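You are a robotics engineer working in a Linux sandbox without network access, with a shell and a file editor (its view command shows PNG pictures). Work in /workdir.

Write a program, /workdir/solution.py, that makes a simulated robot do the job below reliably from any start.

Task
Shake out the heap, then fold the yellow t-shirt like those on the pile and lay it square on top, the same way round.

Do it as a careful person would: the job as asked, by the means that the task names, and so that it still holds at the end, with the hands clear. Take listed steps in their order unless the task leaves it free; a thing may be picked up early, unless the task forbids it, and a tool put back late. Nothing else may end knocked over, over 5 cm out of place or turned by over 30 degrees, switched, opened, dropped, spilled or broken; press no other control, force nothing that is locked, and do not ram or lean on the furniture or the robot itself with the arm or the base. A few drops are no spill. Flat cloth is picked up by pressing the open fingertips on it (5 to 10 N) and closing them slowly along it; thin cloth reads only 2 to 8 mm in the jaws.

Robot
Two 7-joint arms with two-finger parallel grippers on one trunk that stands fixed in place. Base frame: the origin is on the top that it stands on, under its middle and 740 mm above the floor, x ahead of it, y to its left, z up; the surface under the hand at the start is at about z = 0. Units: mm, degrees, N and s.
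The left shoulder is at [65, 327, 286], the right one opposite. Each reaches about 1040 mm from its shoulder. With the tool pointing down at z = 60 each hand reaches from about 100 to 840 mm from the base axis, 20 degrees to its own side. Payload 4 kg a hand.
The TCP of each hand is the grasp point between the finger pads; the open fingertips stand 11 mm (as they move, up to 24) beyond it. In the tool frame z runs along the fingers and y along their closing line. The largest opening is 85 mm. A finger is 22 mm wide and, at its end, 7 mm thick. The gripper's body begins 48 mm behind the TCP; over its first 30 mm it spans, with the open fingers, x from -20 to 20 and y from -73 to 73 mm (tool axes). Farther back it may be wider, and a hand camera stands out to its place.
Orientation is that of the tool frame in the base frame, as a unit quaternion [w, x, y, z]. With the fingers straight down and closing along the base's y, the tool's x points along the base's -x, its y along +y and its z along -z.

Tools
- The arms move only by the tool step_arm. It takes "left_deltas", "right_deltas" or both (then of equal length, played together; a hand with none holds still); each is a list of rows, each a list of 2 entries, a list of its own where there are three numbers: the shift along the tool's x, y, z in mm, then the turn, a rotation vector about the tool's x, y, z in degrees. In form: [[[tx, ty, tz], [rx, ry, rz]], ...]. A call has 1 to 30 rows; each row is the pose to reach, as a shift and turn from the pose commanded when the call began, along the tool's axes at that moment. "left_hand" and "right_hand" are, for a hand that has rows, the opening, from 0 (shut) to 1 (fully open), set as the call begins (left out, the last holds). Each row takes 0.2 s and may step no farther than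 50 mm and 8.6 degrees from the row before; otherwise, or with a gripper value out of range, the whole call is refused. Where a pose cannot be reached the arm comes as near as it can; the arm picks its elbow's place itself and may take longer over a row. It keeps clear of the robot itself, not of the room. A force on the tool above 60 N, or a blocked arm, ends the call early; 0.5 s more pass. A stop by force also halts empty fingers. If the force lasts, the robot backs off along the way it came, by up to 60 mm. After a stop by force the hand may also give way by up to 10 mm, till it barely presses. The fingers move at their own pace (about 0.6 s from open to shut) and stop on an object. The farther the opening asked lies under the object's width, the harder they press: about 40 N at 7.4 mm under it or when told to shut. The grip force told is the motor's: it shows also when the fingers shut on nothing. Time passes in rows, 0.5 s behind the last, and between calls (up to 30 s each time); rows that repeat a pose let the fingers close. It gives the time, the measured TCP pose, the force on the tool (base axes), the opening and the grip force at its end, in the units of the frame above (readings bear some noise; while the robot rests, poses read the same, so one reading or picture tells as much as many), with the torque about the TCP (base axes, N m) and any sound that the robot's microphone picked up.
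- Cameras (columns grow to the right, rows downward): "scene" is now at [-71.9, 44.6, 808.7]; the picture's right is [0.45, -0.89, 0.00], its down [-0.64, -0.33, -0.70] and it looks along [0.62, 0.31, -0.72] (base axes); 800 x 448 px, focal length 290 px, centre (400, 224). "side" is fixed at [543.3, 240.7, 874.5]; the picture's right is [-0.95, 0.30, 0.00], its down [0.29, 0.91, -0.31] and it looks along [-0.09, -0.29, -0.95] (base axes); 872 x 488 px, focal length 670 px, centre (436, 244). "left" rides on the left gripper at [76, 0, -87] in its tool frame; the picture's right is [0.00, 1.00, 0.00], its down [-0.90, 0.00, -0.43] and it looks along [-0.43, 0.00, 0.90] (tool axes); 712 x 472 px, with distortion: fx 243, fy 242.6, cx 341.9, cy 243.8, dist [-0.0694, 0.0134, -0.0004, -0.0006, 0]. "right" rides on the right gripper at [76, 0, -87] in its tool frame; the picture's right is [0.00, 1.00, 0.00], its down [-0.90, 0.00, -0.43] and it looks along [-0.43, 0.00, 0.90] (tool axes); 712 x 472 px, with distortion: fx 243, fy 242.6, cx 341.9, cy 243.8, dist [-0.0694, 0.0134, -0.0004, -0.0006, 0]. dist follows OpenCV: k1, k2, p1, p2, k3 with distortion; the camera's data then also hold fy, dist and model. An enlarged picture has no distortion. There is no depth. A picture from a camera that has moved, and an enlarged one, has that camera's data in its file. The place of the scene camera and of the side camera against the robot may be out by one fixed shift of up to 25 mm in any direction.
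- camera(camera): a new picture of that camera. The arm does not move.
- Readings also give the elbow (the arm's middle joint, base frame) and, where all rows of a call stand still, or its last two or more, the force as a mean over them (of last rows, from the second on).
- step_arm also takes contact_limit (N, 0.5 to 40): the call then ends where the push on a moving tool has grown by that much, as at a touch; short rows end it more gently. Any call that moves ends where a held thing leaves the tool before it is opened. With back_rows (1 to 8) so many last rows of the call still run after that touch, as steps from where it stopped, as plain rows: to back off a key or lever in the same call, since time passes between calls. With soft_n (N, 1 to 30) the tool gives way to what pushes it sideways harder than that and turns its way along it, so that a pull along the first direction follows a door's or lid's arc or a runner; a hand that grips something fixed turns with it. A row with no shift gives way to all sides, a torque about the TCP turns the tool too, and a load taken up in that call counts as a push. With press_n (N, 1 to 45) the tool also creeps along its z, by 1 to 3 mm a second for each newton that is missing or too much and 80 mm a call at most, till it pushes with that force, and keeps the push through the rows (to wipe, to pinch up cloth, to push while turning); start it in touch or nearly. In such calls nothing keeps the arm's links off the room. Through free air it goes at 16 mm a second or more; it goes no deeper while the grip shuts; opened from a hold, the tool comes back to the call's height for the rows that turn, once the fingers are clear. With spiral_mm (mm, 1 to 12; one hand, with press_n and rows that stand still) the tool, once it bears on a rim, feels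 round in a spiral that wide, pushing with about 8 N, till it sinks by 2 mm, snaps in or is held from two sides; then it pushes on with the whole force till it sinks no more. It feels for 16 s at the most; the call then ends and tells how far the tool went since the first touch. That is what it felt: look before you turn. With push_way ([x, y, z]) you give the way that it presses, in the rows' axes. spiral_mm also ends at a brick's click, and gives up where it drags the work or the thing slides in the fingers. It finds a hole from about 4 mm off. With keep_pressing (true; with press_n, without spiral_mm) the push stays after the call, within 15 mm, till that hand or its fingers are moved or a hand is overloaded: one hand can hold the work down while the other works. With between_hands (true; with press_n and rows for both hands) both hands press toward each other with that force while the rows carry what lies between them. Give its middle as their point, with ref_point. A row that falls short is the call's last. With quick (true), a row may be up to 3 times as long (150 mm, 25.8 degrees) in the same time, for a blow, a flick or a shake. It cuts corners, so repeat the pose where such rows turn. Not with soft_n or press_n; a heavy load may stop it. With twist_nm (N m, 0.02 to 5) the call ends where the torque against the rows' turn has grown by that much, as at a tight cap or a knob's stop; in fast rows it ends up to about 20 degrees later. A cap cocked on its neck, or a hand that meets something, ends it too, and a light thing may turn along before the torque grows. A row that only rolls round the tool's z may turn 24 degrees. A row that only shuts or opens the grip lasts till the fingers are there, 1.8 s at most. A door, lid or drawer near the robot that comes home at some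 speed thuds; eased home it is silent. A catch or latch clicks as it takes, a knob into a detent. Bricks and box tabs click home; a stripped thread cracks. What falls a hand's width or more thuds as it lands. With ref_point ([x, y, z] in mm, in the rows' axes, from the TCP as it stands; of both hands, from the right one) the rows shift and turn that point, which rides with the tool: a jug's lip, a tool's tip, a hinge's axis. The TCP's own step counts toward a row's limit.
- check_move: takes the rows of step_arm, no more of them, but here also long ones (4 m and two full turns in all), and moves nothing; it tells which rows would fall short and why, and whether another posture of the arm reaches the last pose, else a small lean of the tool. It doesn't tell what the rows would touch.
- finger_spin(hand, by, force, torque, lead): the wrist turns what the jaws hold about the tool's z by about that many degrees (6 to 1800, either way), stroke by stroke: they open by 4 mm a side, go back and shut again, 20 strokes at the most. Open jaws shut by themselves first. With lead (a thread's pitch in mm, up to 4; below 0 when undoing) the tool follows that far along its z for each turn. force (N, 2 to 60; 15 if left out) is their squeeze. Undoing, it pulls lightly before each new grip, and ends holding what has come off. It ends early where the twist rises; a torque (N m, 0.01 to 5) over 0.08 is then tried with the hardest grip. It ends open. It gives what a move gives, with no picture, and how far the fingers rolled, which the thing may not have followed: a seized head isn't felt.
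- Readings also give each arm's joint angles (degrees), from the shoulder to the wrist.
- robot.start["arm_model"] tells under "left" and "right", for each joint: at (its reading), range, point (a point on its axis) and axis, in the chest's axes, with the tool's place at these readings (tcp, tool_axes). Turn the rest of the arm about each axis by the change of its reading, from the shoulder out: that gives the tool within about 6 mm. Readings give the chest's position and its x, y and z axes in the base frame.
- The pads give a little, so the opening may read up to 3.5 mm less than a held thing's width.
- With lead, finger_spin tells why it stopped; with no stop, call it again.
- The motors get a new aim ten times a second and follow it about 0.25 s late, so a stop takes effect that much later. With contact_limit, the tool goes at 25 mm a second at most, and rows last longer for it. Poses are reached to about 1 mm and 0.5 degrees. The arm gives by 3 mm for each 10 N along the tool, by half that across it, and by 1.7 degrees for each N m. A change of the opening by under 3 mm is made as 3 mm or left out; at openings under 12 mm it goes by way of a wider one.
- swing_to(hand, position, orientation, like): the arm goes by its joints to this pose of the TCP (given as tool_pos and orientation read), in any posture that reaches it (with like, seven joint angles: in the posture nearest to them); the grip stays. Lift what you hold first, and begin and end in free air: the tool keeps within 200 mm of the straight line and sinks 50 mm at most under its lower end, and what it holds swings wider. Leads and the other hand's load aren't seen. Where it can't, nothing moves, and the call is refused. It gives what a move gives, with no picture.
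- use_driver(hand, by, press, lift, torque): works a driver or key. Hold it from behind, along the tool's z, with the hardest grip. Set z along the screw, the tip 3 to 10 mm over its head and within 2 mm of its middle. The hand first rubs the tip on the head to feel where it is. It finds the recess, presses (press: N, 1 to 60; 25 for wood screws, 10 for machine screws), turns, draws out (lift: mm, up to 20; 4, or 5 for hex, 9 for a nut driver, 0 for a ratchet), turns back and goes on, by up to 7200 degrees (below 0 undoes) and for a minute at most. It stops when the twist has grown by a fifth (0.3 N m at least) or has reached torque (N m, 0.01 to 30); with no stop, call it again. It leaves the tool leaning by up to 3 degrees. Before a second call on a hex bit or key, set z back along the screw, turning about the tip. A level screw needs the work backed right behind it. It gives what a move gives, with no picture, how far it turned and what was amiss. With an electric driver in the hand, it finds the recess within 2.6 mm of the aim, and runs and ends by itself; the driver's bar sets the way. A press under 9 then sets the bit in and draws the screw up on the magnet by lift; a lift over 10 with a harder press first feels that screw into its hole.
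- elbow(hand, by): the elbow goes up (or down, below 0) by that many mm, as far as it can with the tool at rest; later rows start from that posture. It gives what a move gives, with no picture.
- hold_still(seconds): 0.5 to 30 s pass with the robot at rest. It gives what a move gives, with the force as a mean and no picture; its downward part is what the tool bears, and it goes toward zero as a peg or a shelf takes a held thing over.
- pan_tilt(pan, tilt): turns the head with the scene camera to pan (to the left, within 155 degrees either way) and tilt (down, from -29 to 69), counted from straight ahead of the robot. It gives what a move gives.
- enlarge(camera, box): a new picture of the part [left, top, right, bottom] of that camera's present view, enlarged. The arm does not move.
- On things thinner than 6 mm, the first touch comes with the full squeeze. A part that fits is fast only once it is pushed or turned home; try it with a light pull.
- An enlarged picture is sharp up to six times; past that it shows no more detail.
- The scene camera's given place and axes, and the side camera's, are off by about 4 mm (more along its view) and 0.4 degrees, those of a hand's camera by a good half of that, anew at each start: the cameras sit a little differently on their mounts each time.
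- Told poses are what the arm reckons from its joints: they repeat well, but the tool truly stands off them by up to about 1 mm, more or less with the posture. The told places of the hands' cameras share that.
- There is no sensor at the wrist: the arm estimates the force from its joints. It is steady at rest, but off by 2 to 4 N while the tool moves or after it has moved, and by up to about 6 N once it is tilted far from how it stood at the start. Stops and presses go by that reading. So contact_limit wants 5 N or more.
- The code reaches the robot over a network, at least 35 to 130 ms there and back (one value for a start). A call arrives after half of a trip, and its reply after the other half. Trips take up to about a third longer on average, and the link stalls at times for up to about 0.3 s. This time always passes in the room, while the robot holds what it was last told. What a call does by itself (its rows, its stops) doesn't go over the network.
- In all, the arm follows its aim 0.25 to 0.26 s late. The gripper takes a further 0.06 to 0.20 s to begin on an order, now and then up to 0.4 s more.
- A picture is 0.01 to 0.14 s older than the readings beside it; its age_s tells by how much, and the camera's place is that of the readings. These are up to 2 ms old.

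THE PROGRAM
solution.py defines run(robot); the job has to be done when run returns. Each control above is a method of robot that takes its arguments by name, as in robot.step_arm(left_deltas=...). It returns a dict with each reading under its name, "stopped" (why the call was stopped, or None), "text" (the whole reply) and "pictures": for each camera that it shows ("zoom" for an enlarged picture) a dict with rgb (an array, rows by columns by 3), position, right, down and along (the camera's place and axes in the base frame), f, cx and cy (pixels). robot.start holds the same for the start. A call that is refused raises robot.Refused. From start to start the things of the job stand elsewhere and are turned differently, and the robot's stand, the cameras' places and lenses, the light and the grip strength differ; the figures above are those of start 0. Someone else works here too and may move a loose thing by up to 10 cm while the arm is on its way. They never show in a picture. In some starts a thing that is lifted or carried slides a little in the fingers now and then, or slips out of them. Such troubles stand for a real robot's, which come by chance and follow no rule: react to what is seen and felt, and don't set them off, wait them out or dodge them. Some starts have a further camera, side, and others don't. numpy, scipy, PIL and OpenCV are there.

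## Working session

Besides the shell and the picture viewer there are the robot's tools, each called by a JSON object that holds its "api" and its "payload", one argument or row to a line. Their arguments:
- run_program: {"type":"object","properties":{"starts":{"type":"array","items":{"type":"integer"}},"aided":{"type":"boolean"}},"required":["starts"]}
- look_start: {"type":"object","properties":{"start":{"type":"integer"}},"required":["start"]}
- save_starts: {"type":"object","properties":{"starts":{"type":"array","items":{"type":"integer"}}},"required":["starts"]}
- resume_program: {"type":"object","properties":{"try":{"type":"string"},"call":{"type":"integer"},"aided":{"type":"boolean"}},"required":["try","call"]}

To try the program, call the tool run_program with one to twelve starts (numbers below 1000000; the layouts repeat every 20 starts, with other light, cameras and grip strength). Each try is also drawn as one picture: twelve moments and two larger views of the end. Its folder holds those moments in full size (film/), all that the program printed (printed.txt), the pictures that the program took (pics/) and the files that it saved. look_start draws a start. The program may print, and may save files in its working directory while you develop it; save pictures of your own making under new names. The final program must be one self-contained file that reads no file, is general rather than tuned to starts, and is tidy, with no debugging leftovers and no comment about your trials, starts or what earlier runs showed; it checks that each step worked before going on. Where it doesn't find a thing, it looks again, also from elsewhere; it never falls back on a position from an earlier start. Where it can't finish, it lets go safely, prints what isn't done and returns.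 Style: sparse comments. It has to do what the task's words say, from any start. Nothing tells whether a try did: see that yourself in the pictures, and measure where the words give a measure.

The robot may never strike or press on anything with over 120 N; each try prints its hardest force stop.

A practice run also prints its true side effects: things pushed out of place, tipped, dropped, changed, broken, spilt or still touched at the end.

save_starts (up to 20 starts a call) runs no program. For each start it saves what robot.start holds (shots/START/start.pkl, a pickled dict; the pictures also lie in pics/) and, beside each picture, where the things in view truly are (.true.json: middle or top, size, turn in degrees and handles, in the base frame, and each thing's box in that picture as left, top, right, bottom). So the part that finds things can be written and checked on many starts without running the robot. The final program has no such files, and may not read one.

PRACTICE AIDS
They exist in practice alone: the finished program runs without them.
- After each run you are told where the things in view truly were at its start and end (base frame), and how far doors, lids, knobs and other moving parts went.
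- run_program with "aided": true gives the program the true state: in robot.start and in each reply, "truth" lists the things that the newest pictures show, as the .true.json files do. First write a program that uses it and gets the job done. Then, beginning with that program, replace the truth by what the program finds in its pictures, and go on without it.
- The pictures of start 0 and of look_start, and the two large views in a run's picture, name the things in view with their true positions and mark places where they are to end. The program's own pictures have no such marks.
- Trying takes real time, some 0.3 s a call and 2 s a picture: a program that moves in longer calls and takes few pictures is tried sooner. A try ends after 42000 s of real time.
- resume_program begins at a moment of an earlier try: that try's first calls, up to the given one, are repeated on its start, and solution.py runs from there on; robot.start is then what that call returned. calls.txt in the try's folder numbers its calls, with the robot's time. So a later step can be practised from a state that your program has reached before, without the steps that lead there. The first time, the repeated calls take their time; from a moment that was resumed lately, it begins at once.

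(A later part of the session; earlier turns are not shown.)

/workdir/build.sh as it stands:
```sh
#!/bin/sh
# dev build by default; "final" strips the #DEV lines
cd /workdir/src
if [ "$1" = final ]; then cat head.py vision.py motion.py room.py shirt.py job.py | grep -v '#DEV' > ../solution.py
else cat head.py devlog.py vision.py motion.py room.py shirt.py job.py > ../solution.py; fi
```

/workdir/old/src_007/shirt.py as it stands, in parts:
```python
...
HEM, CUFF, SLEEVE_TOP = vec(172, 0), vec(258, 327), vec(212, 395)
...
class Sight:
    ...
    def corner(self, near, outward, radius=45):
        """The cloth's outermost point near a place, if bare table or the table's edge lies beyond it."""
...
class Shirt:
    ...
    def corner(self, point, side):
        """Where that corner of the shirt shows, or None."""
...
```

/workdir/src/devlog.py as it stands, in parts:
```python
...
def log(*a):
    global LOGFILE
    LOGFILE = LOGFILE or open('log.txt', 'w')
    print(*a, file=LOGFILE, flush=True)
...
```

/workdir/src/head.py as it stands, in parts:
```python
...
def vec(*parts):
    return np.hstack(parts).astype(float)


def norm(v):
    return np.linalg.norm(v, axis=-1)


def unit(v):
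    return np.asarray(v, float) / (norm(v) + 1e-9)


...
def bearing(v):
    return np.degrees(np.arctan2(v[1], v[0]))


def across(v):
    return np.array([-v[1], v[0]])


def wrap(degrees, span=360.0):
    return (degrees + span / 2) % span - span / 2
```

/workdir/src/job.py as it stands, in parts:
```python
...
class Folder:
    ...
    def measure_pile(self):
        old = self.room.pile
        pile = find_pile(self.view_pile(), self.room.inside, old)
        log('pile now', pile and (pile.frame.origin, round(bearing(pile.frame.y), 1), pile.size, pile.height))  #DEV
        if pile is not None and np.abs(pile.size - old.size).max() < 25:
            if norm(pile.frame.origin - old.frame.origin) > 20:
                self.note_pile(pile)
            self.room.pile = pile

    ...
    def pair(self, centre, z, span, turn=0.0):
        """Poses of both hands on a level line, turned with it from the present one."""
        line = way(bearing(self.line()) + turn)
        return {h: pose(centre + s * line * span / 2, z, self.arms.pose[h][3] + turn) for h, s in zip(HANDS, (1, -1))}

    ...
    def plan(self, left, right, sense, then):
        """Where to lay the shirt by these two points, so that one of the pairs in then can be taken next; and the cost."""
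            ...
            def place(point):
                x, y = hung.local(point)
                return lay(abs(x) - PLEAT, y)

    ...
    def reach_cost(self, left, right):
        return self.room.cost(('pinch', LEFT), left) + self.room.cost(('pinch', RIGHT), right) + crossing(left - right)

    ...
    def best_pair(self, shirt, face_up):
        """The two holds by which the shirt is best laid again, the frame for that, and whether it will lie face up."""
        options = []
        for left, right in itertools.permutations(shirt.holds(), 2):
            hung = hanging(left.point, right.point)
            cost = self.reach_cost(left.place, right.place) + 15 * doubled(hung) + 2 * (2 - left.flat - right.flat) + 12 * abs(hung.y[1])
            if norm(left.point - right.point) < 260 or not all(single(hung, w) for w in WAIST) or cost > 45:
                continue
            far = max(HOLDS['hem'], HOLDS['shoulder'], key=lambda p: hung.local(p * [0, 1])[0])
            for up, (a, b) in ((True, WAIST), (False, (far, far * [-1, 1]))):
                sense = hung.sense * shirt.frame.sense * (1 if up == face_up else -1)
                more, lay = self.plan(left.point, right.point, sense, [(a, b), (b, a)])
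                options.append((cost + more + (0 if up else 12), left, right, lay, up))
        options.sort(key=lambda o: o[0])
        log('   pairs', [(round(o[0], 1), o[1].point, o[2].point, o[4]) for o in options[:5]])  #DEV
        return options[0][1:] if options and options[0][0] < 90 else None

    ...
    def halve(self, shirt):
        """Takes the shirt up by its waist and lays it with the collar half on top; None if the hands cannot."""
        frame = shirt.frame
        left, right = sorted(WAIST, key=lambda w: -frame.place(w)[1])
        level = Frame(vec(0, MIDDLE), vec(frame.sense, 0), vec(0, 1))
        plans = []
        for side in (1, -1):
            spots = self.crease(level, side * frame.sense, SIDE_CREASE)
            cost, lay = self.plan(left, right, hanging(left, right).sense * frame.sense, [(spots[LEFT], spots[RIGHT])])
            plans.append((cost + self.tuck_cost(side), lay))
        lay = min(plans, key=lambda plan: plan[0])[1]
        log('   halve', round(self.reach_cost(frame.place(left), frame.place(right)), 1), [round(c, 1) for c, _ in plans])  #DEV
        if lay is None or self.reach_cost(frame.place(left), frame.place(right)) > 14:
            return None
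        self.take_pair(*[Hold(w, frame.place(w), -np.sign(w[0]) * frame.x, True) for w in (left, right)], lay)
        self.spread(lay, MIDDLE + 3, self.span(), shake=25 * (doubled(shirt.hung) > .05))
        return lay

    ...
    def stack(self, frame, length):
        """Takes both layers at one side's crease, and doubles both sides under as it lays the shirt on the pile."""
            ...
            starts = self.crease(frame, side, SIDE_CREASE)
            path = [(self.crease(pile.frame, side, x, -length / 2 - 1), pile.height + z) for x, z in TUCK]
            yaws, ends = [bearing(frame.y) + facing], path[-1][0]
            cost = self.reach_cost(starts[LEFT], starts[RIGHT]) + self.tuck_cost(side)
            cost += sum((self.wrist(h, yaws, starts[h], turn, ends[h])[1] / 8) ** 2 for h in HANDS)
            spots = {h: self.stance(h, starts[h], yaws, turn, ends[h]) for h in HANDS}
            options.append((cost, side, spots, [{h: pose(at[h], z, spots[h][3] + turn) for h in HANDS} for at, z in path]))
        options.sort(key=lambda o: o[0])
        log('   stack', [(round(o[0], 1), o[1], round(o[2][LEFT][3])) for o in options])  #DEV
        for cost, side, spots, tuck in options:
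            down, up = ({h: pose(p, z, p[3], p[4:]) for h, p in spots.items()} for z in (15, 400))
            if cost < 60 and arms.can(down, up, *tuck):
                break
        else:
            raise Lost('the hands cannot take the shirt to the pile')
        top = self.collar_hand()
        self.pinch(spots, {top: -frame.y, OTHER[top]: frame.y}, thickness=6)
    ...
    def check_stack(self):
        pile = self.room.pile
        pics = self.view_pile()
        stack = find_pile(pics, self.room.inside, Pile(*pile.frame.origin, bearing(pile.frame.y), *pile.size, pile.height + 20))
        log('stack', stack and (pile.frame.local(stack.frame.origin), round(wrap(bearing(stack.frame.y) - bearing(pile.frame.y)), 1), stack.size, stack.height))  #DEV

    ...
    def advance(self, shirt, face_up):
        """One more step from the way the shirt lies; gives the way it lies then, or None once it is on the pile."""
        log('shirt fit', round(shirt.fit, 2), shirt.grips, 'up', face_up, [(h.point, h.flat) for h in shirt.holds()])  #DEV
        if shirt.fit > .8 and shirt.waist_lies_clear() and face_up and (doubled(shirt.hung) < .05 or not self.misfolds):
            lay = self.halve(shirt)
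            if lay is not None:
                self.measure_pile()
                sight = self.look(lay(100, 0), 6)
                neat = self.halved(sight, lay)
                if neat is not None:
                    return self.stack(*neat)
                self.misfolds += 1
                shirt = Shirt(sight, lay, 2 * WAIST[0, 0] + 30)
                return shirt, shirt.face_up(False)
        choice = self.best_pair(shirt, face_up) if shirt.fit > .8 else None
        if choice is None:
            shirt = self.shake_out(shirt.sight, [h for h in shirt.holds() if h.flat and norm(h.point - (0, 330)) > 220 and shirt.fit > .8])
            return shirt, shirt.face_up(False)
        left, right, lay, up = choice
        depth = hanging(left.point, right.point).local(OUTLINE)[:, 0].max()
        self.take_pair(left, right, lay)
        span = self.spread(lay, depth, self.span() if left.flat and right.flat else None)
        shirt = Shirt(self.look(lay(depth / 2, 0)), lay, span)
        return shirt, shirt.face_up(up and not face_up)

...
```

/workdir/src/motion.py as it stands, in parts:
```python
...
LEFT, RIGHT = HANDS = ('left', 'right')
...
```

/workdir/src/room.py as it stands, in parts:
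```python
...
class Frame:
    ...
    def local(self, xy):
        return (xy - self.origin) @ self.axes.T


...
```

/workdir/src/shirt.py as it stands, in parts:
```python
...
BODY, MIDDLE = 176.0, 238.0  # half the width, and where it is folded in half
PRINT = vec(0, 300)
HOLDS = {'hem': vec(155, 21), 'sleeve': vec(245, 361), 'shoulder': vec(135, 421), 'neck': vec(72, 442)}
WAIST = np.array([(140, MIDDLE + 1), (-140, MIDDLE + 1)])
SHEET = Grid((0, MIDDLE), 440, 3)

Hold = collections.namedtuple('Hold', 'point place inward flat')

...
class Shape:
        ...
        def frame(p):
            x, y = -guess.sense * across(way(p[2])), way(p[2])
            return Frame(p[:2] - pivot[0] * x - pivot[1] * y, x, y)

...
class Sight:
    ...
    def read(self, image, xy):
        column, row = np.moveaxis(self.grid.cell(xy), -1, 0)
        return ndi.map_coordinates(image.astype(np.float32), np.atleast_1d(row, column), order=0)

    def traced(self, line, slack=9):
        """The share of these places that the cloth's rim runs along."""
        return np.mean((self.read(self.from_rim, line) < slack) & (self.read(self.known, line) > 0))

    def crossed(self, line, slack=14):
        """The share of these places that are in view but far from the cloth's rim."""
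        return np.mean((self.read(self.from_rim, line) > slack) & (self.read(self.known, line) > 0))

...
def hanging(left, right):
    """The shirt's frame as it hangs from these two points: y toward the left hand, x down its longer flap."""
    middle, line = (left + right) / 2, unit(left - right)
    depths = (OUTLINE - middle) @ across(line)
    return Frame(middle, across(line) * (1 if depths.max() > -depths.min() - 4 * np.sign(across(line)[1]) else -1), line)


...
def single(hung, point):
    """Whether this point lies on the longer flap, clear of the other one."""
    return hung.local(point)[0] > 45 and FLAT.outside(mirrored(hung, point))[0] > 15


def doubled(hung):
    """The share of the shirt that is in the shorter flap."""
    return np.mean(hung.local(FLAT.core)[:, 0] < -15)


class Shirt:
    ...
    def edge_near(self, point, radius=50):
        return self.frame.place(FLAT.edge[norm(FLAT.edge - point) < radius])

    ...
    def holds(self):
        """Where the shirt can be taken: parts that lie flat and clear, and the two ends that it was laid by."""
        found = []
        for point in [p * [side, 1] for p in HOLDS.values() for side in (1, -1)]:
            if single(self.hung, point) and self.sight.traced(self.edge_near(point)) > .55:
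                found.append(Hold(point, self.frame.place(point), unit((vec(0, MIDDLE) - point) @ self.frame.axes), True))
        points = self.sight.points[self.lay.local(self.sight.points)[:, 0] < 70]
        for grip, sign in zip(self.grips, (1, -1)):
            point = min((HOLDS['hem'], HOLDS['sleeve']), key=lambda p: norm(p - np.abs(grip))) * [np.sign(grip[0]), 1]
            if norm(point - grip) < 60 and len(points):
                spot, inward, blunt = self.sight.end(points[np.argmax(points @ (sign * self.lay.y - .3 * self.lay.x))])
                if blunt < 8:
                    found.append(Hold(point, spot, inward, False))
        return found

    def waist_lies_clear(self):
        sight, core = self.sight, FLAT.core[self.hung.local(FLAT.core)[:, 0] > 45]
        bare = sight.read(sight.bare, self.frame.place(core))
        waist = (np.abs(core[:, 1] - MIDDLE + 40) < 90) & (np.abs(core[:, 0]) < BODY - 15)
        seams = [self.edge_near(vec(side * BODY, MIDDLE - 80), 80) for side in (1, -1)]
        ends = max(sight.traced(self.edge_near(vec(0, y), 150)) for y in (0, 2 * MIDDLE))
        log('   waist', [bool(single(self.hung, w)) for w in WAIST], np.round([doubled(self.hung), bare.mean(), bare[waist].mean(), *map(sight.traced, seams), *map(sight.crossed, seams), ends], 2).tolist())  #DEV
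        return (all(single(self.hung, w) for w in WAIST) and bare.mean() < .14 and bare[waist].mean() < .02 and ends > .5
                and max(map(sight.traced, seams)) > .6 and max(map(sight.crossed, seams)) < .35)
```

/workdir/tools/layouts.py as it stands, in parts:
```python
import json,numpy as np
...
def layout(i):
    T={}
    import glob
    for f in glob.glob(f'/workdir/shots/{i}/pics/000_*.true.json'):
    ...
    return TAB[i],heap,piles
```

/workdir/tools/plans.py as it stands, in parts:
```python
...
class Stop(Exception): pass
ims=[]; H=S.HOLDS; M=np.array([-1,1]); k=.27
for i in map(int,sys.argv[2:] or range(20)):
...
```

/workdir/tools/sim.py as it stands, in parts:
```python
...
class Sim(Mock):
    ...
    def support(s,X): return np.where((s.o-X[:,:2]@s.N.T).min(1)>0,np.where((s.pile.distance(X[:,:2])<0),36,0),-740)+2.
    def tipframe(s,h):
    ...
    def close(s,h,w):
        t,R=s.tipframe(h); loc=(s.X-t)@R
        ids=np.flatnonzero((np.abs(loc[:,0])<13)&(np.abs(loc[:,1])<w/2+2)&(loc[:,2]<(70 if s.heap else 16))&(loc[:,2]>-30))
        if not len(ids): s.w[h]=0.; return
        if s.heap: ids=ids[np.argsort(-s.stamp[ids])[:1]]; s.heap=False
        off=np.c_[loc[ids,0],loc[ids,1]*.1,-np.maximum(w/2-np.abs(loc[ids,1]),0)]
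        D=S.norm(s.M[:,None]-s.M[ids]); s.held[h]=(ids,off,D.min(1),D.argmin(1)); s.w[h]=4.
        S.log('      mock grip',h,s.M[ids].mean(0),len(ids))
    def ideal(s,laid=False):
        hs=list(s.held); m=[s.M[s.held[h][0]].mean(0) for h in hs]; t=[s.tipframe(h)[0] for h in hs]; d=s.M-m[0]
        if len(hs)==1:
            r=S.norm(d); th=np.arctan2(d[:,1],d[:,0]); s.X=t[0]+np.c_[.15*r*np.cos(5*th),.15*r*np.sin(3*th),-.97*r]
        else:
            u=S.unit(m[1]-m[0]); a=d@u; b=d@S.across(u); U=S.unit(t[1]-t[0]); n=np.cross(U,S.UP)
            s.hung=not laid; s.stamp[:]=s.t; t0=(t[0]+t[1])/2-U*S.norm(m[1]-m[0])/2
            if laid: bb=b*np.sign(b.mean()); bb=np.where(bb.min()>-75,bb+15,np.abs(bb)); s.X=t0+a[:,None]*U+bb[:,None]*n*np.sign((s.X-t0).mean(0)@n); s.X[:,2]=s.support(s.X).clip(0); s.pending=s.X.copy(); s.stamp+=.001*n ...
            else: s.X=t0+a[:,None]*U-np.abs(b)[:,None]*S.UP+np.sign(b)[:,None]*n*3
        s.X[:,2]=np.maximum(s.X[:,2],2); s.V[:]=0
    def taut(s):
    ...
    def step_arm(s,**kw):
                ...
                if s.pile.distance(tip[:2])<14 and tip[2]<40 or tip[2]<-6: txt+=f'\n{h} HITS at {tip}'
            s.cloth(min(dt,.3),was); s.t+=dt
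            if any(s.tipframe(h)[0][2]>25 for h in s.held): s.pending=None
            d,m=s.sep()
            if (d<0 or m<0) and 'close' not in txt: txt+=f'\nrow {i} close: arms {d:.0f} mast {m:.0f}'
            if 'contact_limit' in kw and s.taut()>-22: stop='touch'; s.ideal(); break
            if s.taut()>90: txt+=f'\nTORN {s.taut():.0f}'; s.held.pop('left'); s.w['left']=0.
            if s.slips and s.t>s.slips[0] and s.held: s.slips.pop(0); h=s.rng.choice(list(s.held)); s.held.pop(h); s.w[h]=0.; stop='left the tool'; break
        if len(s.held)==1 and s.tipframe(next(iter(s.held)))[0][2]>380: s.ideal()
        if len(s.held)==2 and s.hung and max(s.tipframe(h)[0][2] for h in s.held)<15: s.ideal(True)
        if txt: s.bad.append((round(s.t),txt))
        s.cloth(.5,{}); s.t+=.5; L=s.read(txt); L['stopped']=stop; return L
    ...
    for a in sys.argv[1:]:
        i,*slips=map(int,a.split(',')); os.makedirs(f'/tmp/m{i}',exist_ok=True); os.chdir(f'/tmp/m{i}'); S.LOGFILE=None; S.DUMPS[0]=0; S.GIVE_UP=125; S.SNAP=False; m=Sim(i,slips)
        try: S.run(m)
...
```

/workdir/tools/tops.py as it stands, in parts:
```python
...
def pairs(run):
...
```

View /workdir/v/p1.png

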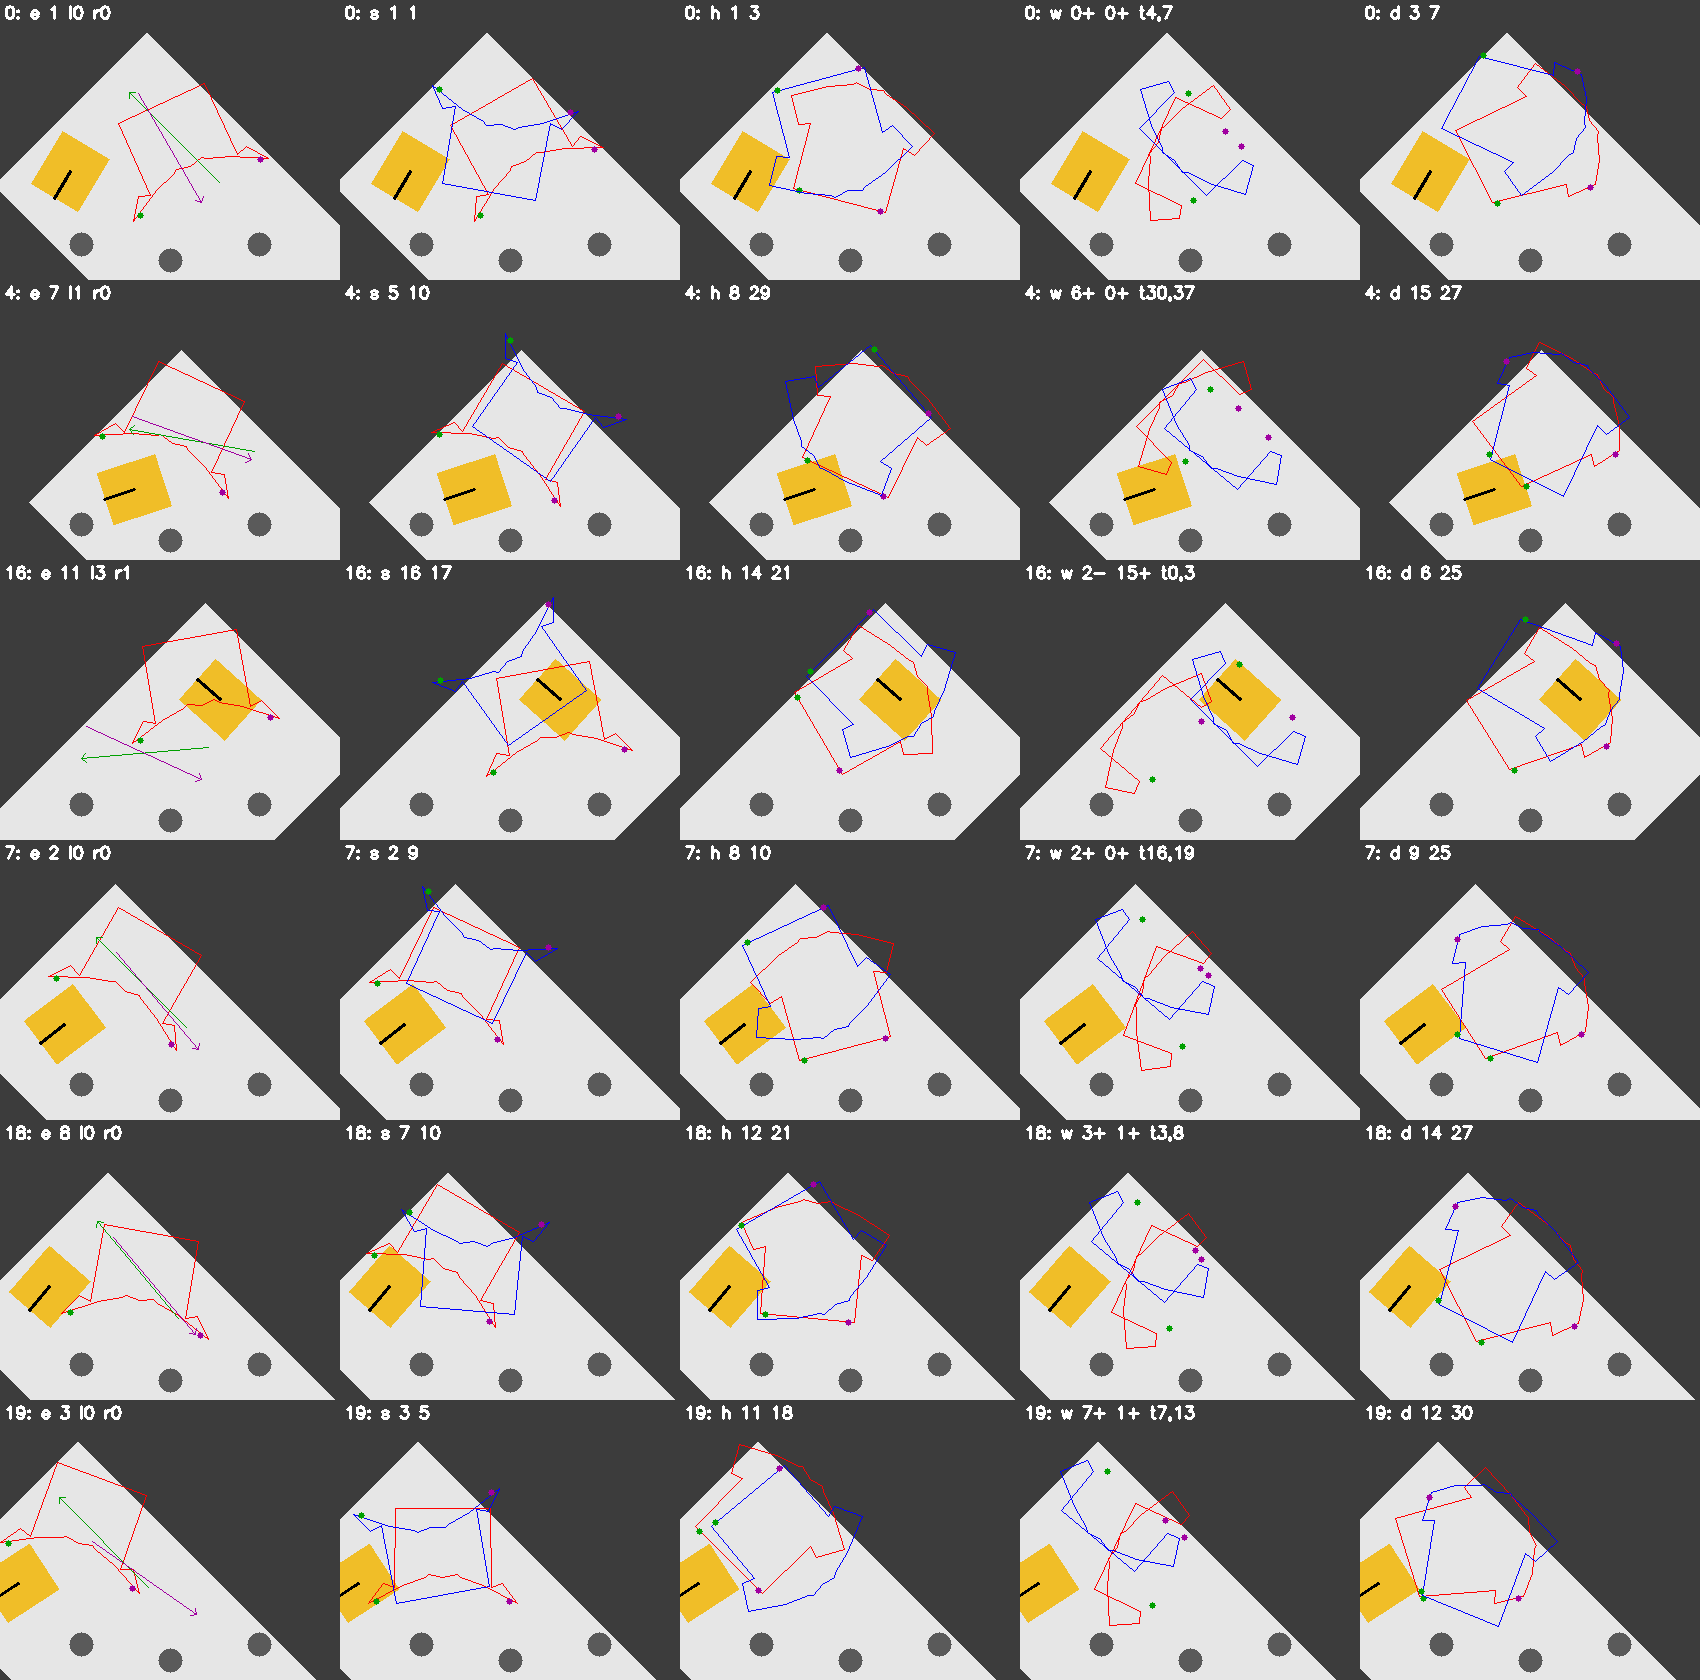

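```bash
cd /workdir && grep -n "cheat" tools/sim.py | cut -c1-220; sed -n '/contact_limit. in kw and len/,/for h in hs:/p' tools/sim.py | cut -c1-260; nproc
```

```text
19:        s.X=np.c_[tri(P,72)+heap['centre'][:2],np.full(len(P),2.)]; s.V=np.zeros_like(s.X); s.stamp=s.rng.random(len(P))*.01; s.held={}; s.heap=True; s.film=[]; s.cheat=True; s.hung=False; s.pending=None
72:        if 'contact_limit' in kw and len(s.held)==2 and s.cheat:
73:            s.cheat=False; sg=s.rng.choice([-1,1])
        if 'contact_limit' in kw and len(s.held)==2 and s.cheat:
            s.cheat=False; sg=s.rng.choice([-1,1])
            for h,x in zip(list(s.held),(sg,-sg)):
                ids=np.array([S.norm(s.M-(x*240,327)).argmin()]); D=S.norm(s.M[:,None]-s.M[ids]); s.held[h]=(ids,np.zeros((1,3)),D.min(1),D.argmin(1))
        for h in shut:
            if h not in s.held: s.close(h,s.w[h])
        for i in range(n):
            dt=.2; was={h:s.tipframe(h) for h in s.held}
            for h in hs:
2
```

```bash
cd /workdir && python3 - <<'E'
p='tools/sim.py'; s=open(p).read()
s=s.replace("""            s.cheat=False; sg=s.rng.choice([-1,1])
            for h,x in zip(list(s.held),(sg,-sg)):
                ids=np.array([S.norm(s.M-(x*240,327)).argmin()])""","""            s.cheat=False; sg=s.rng.choice([-1,1]); P=[(sg*250,361),(-sg*160,17) if s.rng.random()<.75 else (-sg*250,361)]; s.rng.shuffle(P)
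            for h,x in zip(list(s.held),P):
                ids=np.array([S.norm(s.M-x).argmin()])""")
s=s.replace("if len(s.held)==1 and s.tipframe(next(iter(s.held)))[0][2]>380: s.ideal()","if len(s.held)==1 and s.tipframe(next(iter(s.held)))[0][2]>380: s.ideal(); s.cheat=True\n        if len(s.held)==2 and kw.get('quick') and not s.hung and min(s.tipframe(h)[0][2] for h in s.held)>270 and len(s.held['left'][0])<9 and S.norm(s.tipframe('left')[0]-s.tipframe('right')[0])>230 and not s.cheat: s.hung=True")
s=s.replace("s.ideal(True)\n","s.ideal(True)\n")
s=s.replace("S.GIVE_UP=125; ","")
open(p,'w').write(s)
E
time (python3 tools/sim.py 0 12 7 & python3 tools/sim.py 4 19 6; wait)
```

```text
0 t 315 box [-101. -118.] [103.  98.] neck [15. 83.] [] [(310, '\nrow 0 close: arms -13 mast 155')]
Not done: the shirt is not folded and stacked
4 t 361 box [-132. -464.] [410.  61.] neck [ 118. -186.] [] []
Not done: the shirt is not folded and stacked
12 t 340 box [-178. -549.] [351. -36.] neck [ 121. -347.] [] []
Not done: the shirt is not folded and stacked
19 t 352 box [-276. -541.] [299. -38.] neck [  -4. -273.] [] []
Not done: the shirt is not folded and stacked
7 t 335 box [-251. -474.] [ 279. -162.] neck [   2. -234.] [] []
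Not done: the shirt is not folded and stacked
6 t 367 box [-529. -211.] [-76. 325.] neck [-374.   77.] [] []/workdir/solution.py:291: RuntimeWarning: invalid value encountered in arccos
  wrist = np.arccos(outward * np.sin(shoulder + elbow) + fingers[..., 2] * np.cos(shoulder + elbow))

real	2m2.231s
user	3m54.795s
sys	0m2.272s
```

```bash
cd /workdir && for i in 0 12 4; do echo == $i; grep -v '^  #\|sight' /tmp/m$i/log.txt | cut -c1-260 | head -42; done
```

```text
== 0
pile [329. 371.] 149 [201. 229.] 36.0 table [662. 266. 548. 536.] 45.0
      mock grip right [17. 17.] 1
      mock grip left [136. 425.] 10
      mock grip right [-145.   10.] 7
plan ends 0.8 [ 270. -110.] 25 1.0
span 504
   ink 379
shirt fit 0.94 (array([243., 367.]), array([-135.,   19.])) up True [(array([-245.,  361.]), True), (array([135., 421.]), True), (array([-135.,  421.]), True), (array([ 72., 442.]), True), (array([-72., 442.]), True), (array([245., 361.]), False)]
   waist [False, False] [0.25, 0.0, 0.0, 0.0, 1.0, 1.0, 0.0, 0.98]
   pairs [(np.float64(1.3), array([135., 421.]), array([-135.,  421.]), True), (np.float64(4.5), array([135., 421.]), array([-245.,  361.]), True), (np.float64(5.1), array([ 72., 442.]), array([-245.,  361.]), True), (np.float64(7.4), array([245., 361.]), arra
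      mock grip left [-138.  421.] 2
      mock grip right [129. 421.] 4
span 270
   ink 4759
shirt fit 0.97 (array([ 99., 436.]), array([-141.,  421.])) up True [(array([155.,  21.]), True), (array([-155.,   21.]), True), (array([245., 361.]), True)]
   waist [True, True] [0.02, 0.0, 0.0, 0.45, 1.0, 0.0, 0.0, 1.0]
   halve 0.2 [np.float64(4.5), np.float64(6.8)]
      mock grip left [-146.  241.] 6
      mock grip right [138. 241.] 3
span 280
pile now (array([329., 371.]), np.float64(149.0), array([201., 229.]), np.float64(36.0))
   ink 0
   ink 0
shirt fit 0.93 (array([159., 229.]), array([-159.,  235.])) up False [(array([245., 361.]), True), (array([-245.,  361.]), True)]
   waist [False, False] [0.43, 0.0, 0.0, 0.04, 0.02, 0.91, 0.92, 0.51]
   pairs [(np.float64(5.5), array([245., 361.]), array([-245.,  361.]), True), (np.float64(18.0), array([245., 361.]), array([-245.,  361.]), False), (np.float64(29.1), array([-245.,  361.]), array([245., 361.]), True), (np.float64(41.1), array([-245.,  361.])
      mock grip left [-249.  370.] 4
      mock grip right [241. 370.] 2
span 490
   ink 0
shirt fit 0.94 (array([195., 394.]), array([-243.,  352.])) up True [(array([155.,  21.]), True), (array([245., 361.]), False)]
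   waist [True, True] [0.13, 0.0, 0.0, 1.0, 0.64, 0.0, 0.0, 1.0]
   pairs [(np.float64(21.7), array([155.,  21.]), array([245., 361.]), True), (np.float64(38.1), array([245., 361.]), array([155.,  21.]), True), (np.float64(46.0), array([155.,  21.]), array([245., 361.]), False), (np.float64(49.6), array([245., 361.]), array
      mock grip left [-150.   22.] 4
      mock grip right [-239.  361.] 8
span 384
   ink 0
shirt fit 0.97 (array([153.,  19.]), array([243., 367.])) up False [(array([-155.,   21.]), True), (array([135., 421.]), True), (array([ 72., 442.]), True), (array([155.,  21.]), False), (array([245., 361.]), False)]
   waist [True, True] [0.0, 0.0, 0.0, 0.02, 1.0, 0.0, 0.0, 1.0]
   pairs [(np.float64(6.7), array([-155.,   21.]), array([155.,  21.]), True), (np.float64(17.6), array([-155.,   21.]), array([155.,  21.]), False), (np.float64(23.9), array([155.,  21.]), array([245., 361.]), True), (np.float64(31.6), array([155.,  21.]), ar
      mock grip left [146.  17.] 6
      mock grip right [-155.   17.] 3
== 12
pile [331. 280.] 115 [201. 229.] 36.0 table [664. 268. 552. 532.] 45.0
      mock grip right [-34. 138.] 1
      mock grip left [168. 402.] 20
      mock grip right [-76.  10.] 18
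plan ends 1.1 [ 270. -110.] 25 1.0
span 503
   ink 522
shirt fit 0.95 (array([129.,  19.]), array([-237.,  370.])) up True [(array([245., 361.]), True), (array([135., 421.]), True), (array([ 72., 442.]), True), (array([-72., 442.]), True), (array([155.,  21.]), False)]
   waist [False, False] [0.24, 0.0, 0.0, 1.0, 0.0, 0.0, 1.0, 0.93]
   pairs [(np.float64(10.0), array([245., 361.]), array([-72., 442.]), True), (np.float64(19.4), array([245., 361.]), array([-72., 442.]), False), (np.float64(29.6), array([155.,  21.]), array([245., 361.]), True), (np.float64(36.9), array([245., 361.]), array
      mock grip left [-236.  357.] 4
      mock grip right [ 77. 439.] 4
span 327
   ink 4712
shirt fit 0.97 (array([219., 379.]), array([-141.,  421.])) up True [(array([-155.,   21.]), True)]
   waist [True, True] [0.06, 0.0, 0.0, 0.66, 1.0, 0.0, 0.0, 0.34]
   pairs []
      mock grip left [146.  17.] 4
      mock grip right [-251.  372.] 5
plan ends 1.1 [ 270. -110.] 25 1.0
span 502
   ink 0
shirt fit 0.95 (array([195., 394.]), array([-63.,  19.])) up False [(array([-245.,  361.]), True), (array([-135.,  421.]), True), (array([ 72., 442.]), True), (array([-72., 442.]), True), (array([245., 361.]), False)]
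   waist [False, False] [0.25, 0.03, 0.0, 0.0, 1.0, 1.0, 0.0, 0.79]
   pairs [(np.float64(7.7), array([245., 361.]), array([-245.,  361.]), True), (np.float64(8.7), array([245., 361.]), array([-135.,  421.]), True), (np.float64(10.2), array([245., 361.]), array([-72., 442.]), True), (np.float64(12.7), array([ 72., 442.]), arra
      mock grip left [245. 370.] 4
      mock grip right [-241.  361.] 3
span 477
   ink 1856
shirt fit 0.95 (array([219., 379.]), array([-243.,  352.])) up True [(array([155.,  21.]), True), (array([-155.,   21.]), True), (array([245., 361.]), False), (array([-245.,  361.]), False)]
   waist [True, True] [0.15, 0.0, 0.0, 0.66, 1.0, 0.0, 0.0, 1.0]
   halve 0.1 [np.float64(3.5), np.float64(6.2)]
      mock grip left [146. 241.] 6
      mock grip right [-138.  241.] 3
span 280
pile now (array([331., 280.]), np.float64(115.1), array([201., 229.]), np.float64(36.0))
   ink 0
   ink 0
shirt fit 0.93 (array([159., 229.]), array([-159.,  235.])) up False [(array([245., 361.]), True), (array([-245.,  361.]), True)]
   waist [False, False] [0.43, 0.0, 0.0, 0.04, 0.0, 0.4, 0.6, 0.43]
   pairs [(np.float64(7.7), array([245., 361.]), array([-245.,  361.]), True), (np.float64(18.2), array([245., 361.]), array([-245.,  361.]), False)]
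      mock grip left [241. 370.] 2
== 4
pile [187. 134.] 108 [202. 230.] 34.0 table [470. 272. 892. 530.] 45.0
      mock grip right [-52.   0.] 1
      mock grip left [ 93. 420.] 20
      mock grip right [-129.   15.] 14
plan ends 7.4 [280.  30.] -25 1.0
span 502
   ink 0
shirt fit 0.95 (array([243., 367.]), array([-243.,  352.])) up False [(array([-245.,  361.]), False)]
   waist [True, True] [0.17, 0.0, 0.0, 0.62, 1.0, 0.0, 0.0, 0.6]
   pairs []
      mock grip left [-244.  361.] 6
      mock grip right [162.  31.] 5
plan ends 7.4 [280.  30.] -25 1.0
span 479
   ink 0
shirt fit 0.96 (array([243., 367.]), array([-243.,  352.])) up False [(array([-245.,  361.]), False)]
   waist [True, True] [0.17, 0.0, 0.0, 0.43, 1.0, 0.0, 0.0, 0.59]
   pairs []
      mock grip right [258. 353.] 4
      mock grip left [-158.   14.] 5
plan ends 7.4 [280.  30.] -25 1.0
span 504
   ink 499
shirt fit 0.95 (array([129.,  19.]), array([-237.,  370.])) up True [(array([245., 361.]), True), (array([135., 421.]), True), (array([-135.,  421.]), True), (array([ 72., 442.]), True), (array([-72., 442.]), True), (array([-245.,  361.]), False)]
   waist [False, False] [0.24, 0.0, 0.0, 1.0, 0.0, 0.0, 0.42, 0.99]
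   pairs [(np.float64(14.3), array([135., 421.]), array([-135.,  421.]), True), (np.float64(19.1), array([245., 361.]), array([-135.,  421.]), True), (np.float64(20.2), array([245., 361.]), array([-72., 442.]), True), (np.float64(21.8), array([245., 361.]), ar
      mock grip left [-129.  421.] 4
      mock grip right [138. 421.] 2
span 270
   ink 4687
shirt fit 0.98 (array([147., 418.]), array([-117.,  430.])) up True [(array([-245.,  361.]), True)]
   waist [True, True] [0.02, 0.0, 0.0, 0.09, 1.0, 0.0, 0.0, 0.51]
   halve 0.1 [np.float64(35.7), np.float64(42.8)]
      mock grip left [-146.  241.] 6
      mock grip right [138. 241.] 3
span 280
pile now None
   ink 0
   ink 0
shirt fit 0.92 (array([159., 253.]), array([-159.,  259.])) up True [(array([155.,  21.]), True), (array([-155.,   21.]), True)]
   waist [False, False] [0.46, 0.0, 0.0, 0.0, 0.74, 0.58, 0.09, 1.0]
   pairs [(np.float64(28.8), array([155.,  21.]), array([-155.,   21.]), True), (np.float64(29.8), array([155.,  21.]), array([-155.,   21.]), False)]
```

View /tmp/m12/film.png

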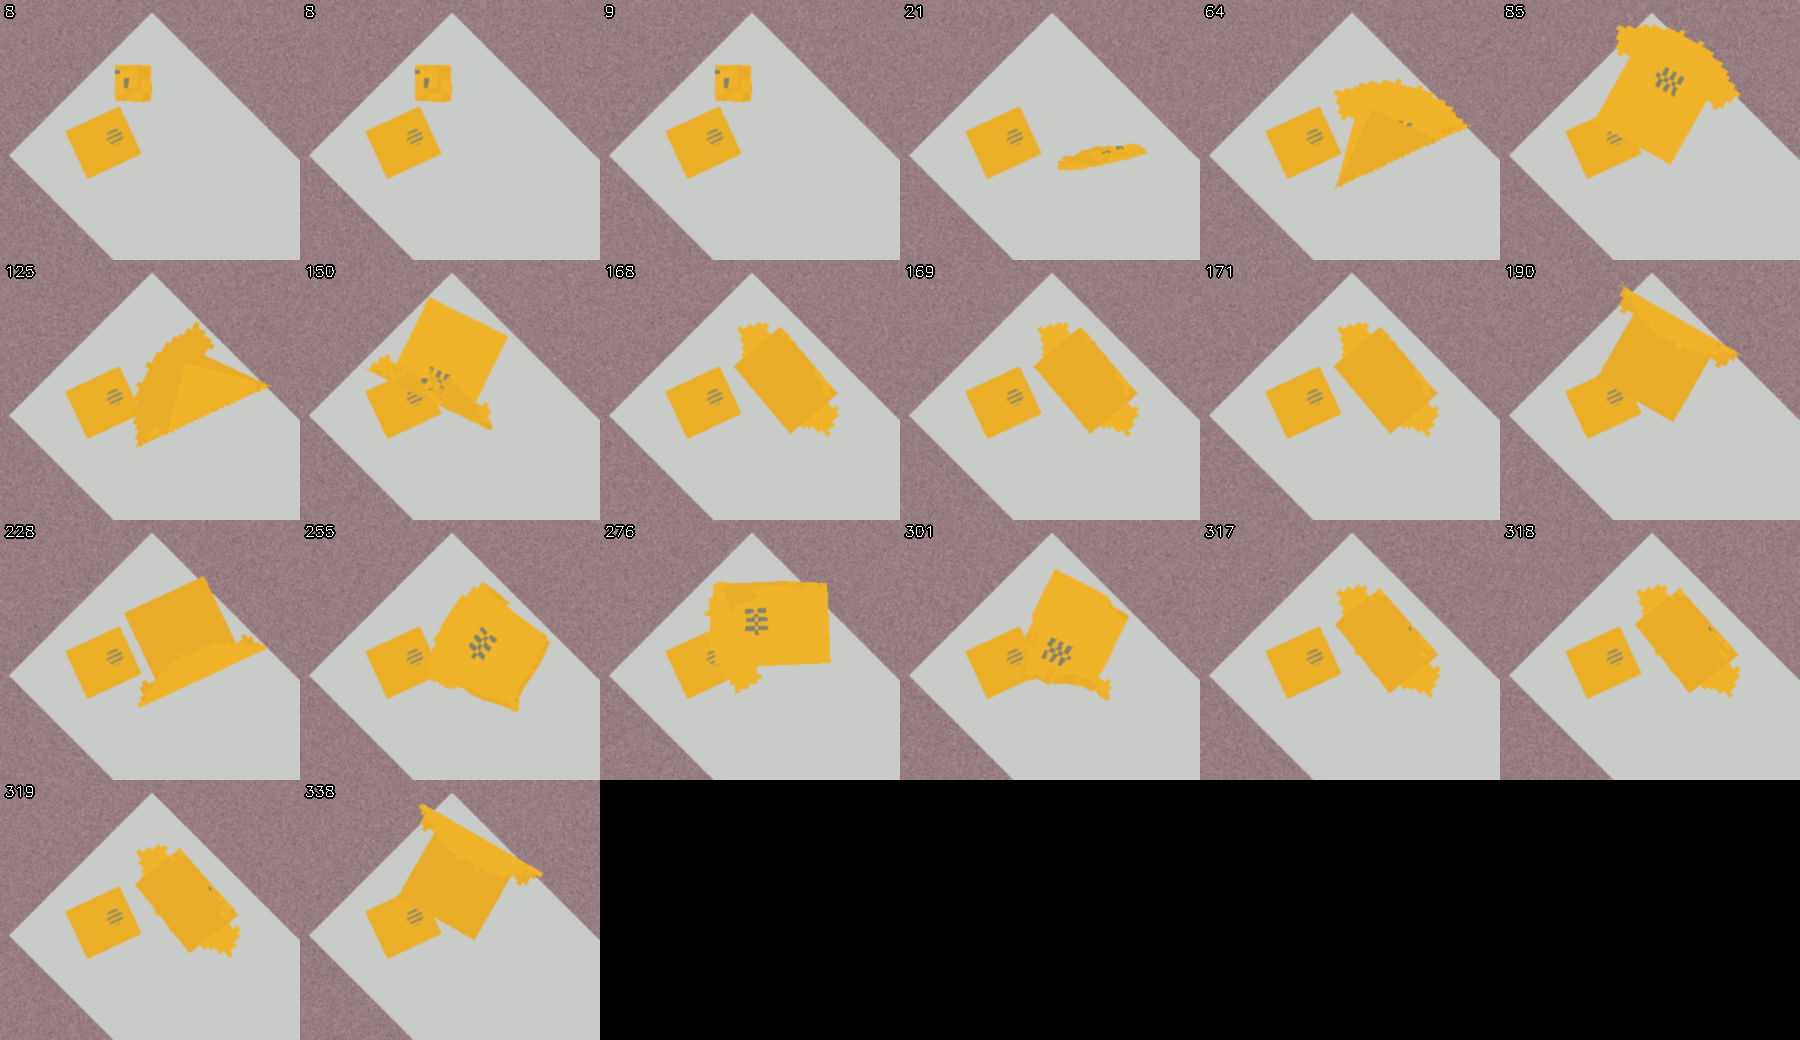

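```bash
cd /workdir && python3 - <<'E'
p='tools/sim.py'; s=open(p).read()
old=s[s.index("            if laid: bb="):s.index("            else: s.X=t0+a[:,None]*U-np.abs")]
s=s.replace(old,"""            if laid:
                tr=np.sign((s.X-t0).mean(0)@n); bb=b*np.sign(b.mean()); bb=np.where(bb.min()>-75,bb-19,np.abs(bb)-19); s.X=t0+a[:,None]*U+bb[:,None]*n*tr; s.X[:,2]=s.support(s.X).clip(0); s.pending=s.X.copy(); s.stamp+=.001*np.sign(b)*s.side0*tr
""")
s=s.replace("""        S.log('      mock grip'""","""        if len(s.held)==2:
            hs=list(s.held); m=[s.M[s.held[h][0]].mean(0) for h in hs]; t=[s.tipframe(h)[0] for h in hs]
            s.side0=np.sign(((s.M-m[0])@S.across(S.unit(m[1]-m[0])))@((s.X-t[0])@np.cross(S.unit(t[1]-t[0]),S.UP)))
        S.log('      mock grip'""")
s=s.replace("and len(s.held['left'][0])<9 and S.norm(s.tipframe('left')[0]-s.tipframe('right')[0])>230","and S.norm((s.tipframe('left')[0]-s.tipframe('right')[0]))>230").replace("for h in s.held)>270","for h in s.held)>230")
open(p,'w').write(s)

p='src/shirt.py'; s=open(p).read()
s=s.replace("""HOLDS = {'hem': vec(155, 21), 'sleeve': vec(245, 361), 'shoulder': vec(135, 421), 'neck': vec(72, 442)}
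""","""HEM, SLEEVE, SHOULDER = vec(155, 21), vec(245, 361), vec(135, 421)
# Where the shirt can be held, and how much less well than at a corner.
HOLDS = (HEM, 0), (SLEEVE, 0), (SHOULDER, 1), (vec(195, 390), 2), (vec(72, 442), 4), (vec(110, 21), 5), (vec(155, 75), 5)
""")
s=s.replace("'point place inward flat')","'point place inward flat flaw')")
s=s.replace("""        for point in [p * [side, 1] for p in HOLDS.values() for side in (1, -1)]:
            if single(self.hung, point) and self.sight.traced(self.edge_near(point)) > .55:
                found.append(Hold(point, self.frame.place(point), unit((vec(0, MIDDLE) - point) @ self.frame.axes), True))
""","""        for point, flaw in [(p * [side, 1], flaw) for p, flaw in HOLDS for side in (1, -1)]:
            edge = self.edge_near(point)
            if single(self.hung, point) and self.sight.traced(edge) > .45 + self.sight.crossed(edge):
                found.append(Hold(point, self.frame.place(point), unit((vec(0, MIDDLE) - point) @ self.frame.axes), True, flaw))
""")
s=s.replace("min((HOLDS['hem'], HOLDS['sleeve']), key","min((HEM, SLEEVE), key").replace("Hold(point, spot, inward, False))","Hold(point, spot, inward, False, 2))")
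s=s.replace("and ends > .5\n","and ends > .25\n")
open(p,'w').write(s)

p='src/job.py'; s=open(p).read()
a=s.index("        options = []\n        for left, right in itertools.permutations"); b=s.index("        options.sort(key=lambda o: o[0])\n        log('   pairs'")
s=s[:a]+'''        pairs, options = [], []
        for left, right in itertools.permutations(shirt.holds(), 2):
            hung = hanging(left.point, right.point)
            if norm(left.point - right.point) > 260 and all(single(hung, w) for w in WAIST):
                cost = self.reach_cost(left.place, right.place) + left.flaw + right.flaw + 15 * doubled(hung) + 10 * abs(hung.y[1])
                pairs += [(cost, left, right, hung)] * (cost < 45)
        for cost, left, right, hung in sorted(pairs, key=lambda pair: pair[0])[:8]:
            far = max(HEM, SHOULDER, key=lambda p: hung.local(p * [0, 1])[0])
            for up, (a, b) in ((True, WAIST), (False, (far, far * [-1, 1]))):
                sense = hung.sense * shirt.frame.sense * (1 if up == face_up else -1)
                more, lay = self.plan(left.point, right.point, sense, [(a, b), (b, a)])
                options.append((cost + more + (0 if up else 15), left, right, lay, up))
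'''+s[b:]
s=s.replace("pairs += [(cost, left, right, hung)] * (cost < 45)","if cost < 45:\n                    pairs.append((cost, left, right, hung))")
s=s.replace("-np.sign(w[0]) * frame.x, True) for","-np.sign(w[0]) * frame.x, True, 0) for")
s=s.replace("[h for h in shirt.holds() if h.flat and norm(h.point - (0, 330)) > 220 and shirt.fit > .8]","[h for h in shirt.holds() if not h.flaw and shirt.fit > .8]")
s=s.replace("[(round(o[0], 1), o[1].point, o[2].point, o[4]) for o in options[:5]]","*[f'{o[0]:.1f}{o[1].point}{o[2].point}{o[4]:d}' for o in options[:5]]")
s=s.replace("[(h.point, h.flat) for h in shirt.holds()]","*[f'{h.point}{\"\" if h.flat else \"e\"}' for h in shirt.holds()]")
s=s.replace("'up', face_up,","'up', face_up,").replace("round(shirt.fit, 2), shirt.grips,","round(shirt.fit, 2), *shirt.grips,")
s=s.replace("[round(c, 1) for c, _ in plans]","*[round(c, 1) for c, _ in plans]").replace("[(round(o[0], 1), o[1], round(o[2][LEFT][3])) for o in options]","*[f'{o[0]:.1f}/{o[1]}/{o[2][LEFT][3]:.0f}' for o in options]")
s=s.replace("log('pile now', pile and (pile.frame.origin, round(bearing(pile.frame.y), 1), pile.size, pile.height))","log('pile now', *([pile.frame.origin, round(bearing(pile.frame.y), 1), pile.size, pile.height] if pile else []))")
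s=s.replace("log('stack', stack and (pile.frame.local(stack.frame.origin), round(wrap(bearing(stack.frame.y) - bearing(pile.frame.y)), 1), stack.size, stack.height))","log('stack', *([pile.frame.local(stack.frame.origin), round(wrap(bearing(stack.frame.y) - bearing(pile.frame.y)), 1), stack.size, stack.height] if stack else []))")
open(p,'w').write(s)
p='src/motion.py'; s=open(p).read()
s=s.replace("wrist = np.arccos(outward * np.sin(shoulder + elbow) + fingers[..., 2] * np.cos(shoulder + elbow))","wrist = np.arccos(np.clip(outward * np.sin(shoulder + elbow) + fingers[..., 2] * np.cos(shoulder + elbow), -1, 1))")
open(p,'w').write(s)
p='tools/plans.py'; s=open(p).read(); s=s.replace("H=S.HOLDS;","H=dict(hem=S.HEM,sleeve=S.SLEEVE,shoulder=S.SHOULDER);"); open(p,'w').write(s)
E
./build.sh; time (python3 tools/sim.py 0 12 7 2 8 & python3 tools/sim.py 4 19 6 16 18; wait)
```

```text
4 t 188 box [-104. -119.] [99. 91.] neck [-12.  81.] [] []
19 t 107 box [-100. -121.] [105.  91.] neck [16. 80.] [] []
0 t 284 box [-101. -115.] [101.  88.] neck [16. 81.] ['LOST the hands cannot take the shirt to the pile', 'LOST the hands cannot take the shirt to the pile'] [(279, '\nrow 0 close: arms -11 mast 155')]
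12 t 214 box [-101. -120.] [101.  87.] neck [16. 81.] ['LOST the hands cannot take the shirt to the pile'] []
6 t 312 box [-106. -121.] [101. 109.] neck [-0. 59.] [] []
7 t 168 box [-102. -121.] [101.  98.] neck [19. 81.] [] []
16 t 236 box [-109. -119.] [101.  97.] neck [-15.  56.] [] []
2 t 151 box [-104. -120.] [101.  85.] neck [17. 79.] [] []
Not done: the shirt is not folded and stacked
18 t 340 box [-544. -414.] [-28.   2.] neck [ -78. -247.] [] []
Not done: the shirt is not folded and stacked
8 t 334 box [-302. -526.] [121. -40.] neck [  75. -237.] ['LOST the hands cannot take the shirt to the pile', 'LOST the hands cannot take the shirt to the pile'] []
real	2m19.686s
user	4m28.556s
sys	0m2.689s
```

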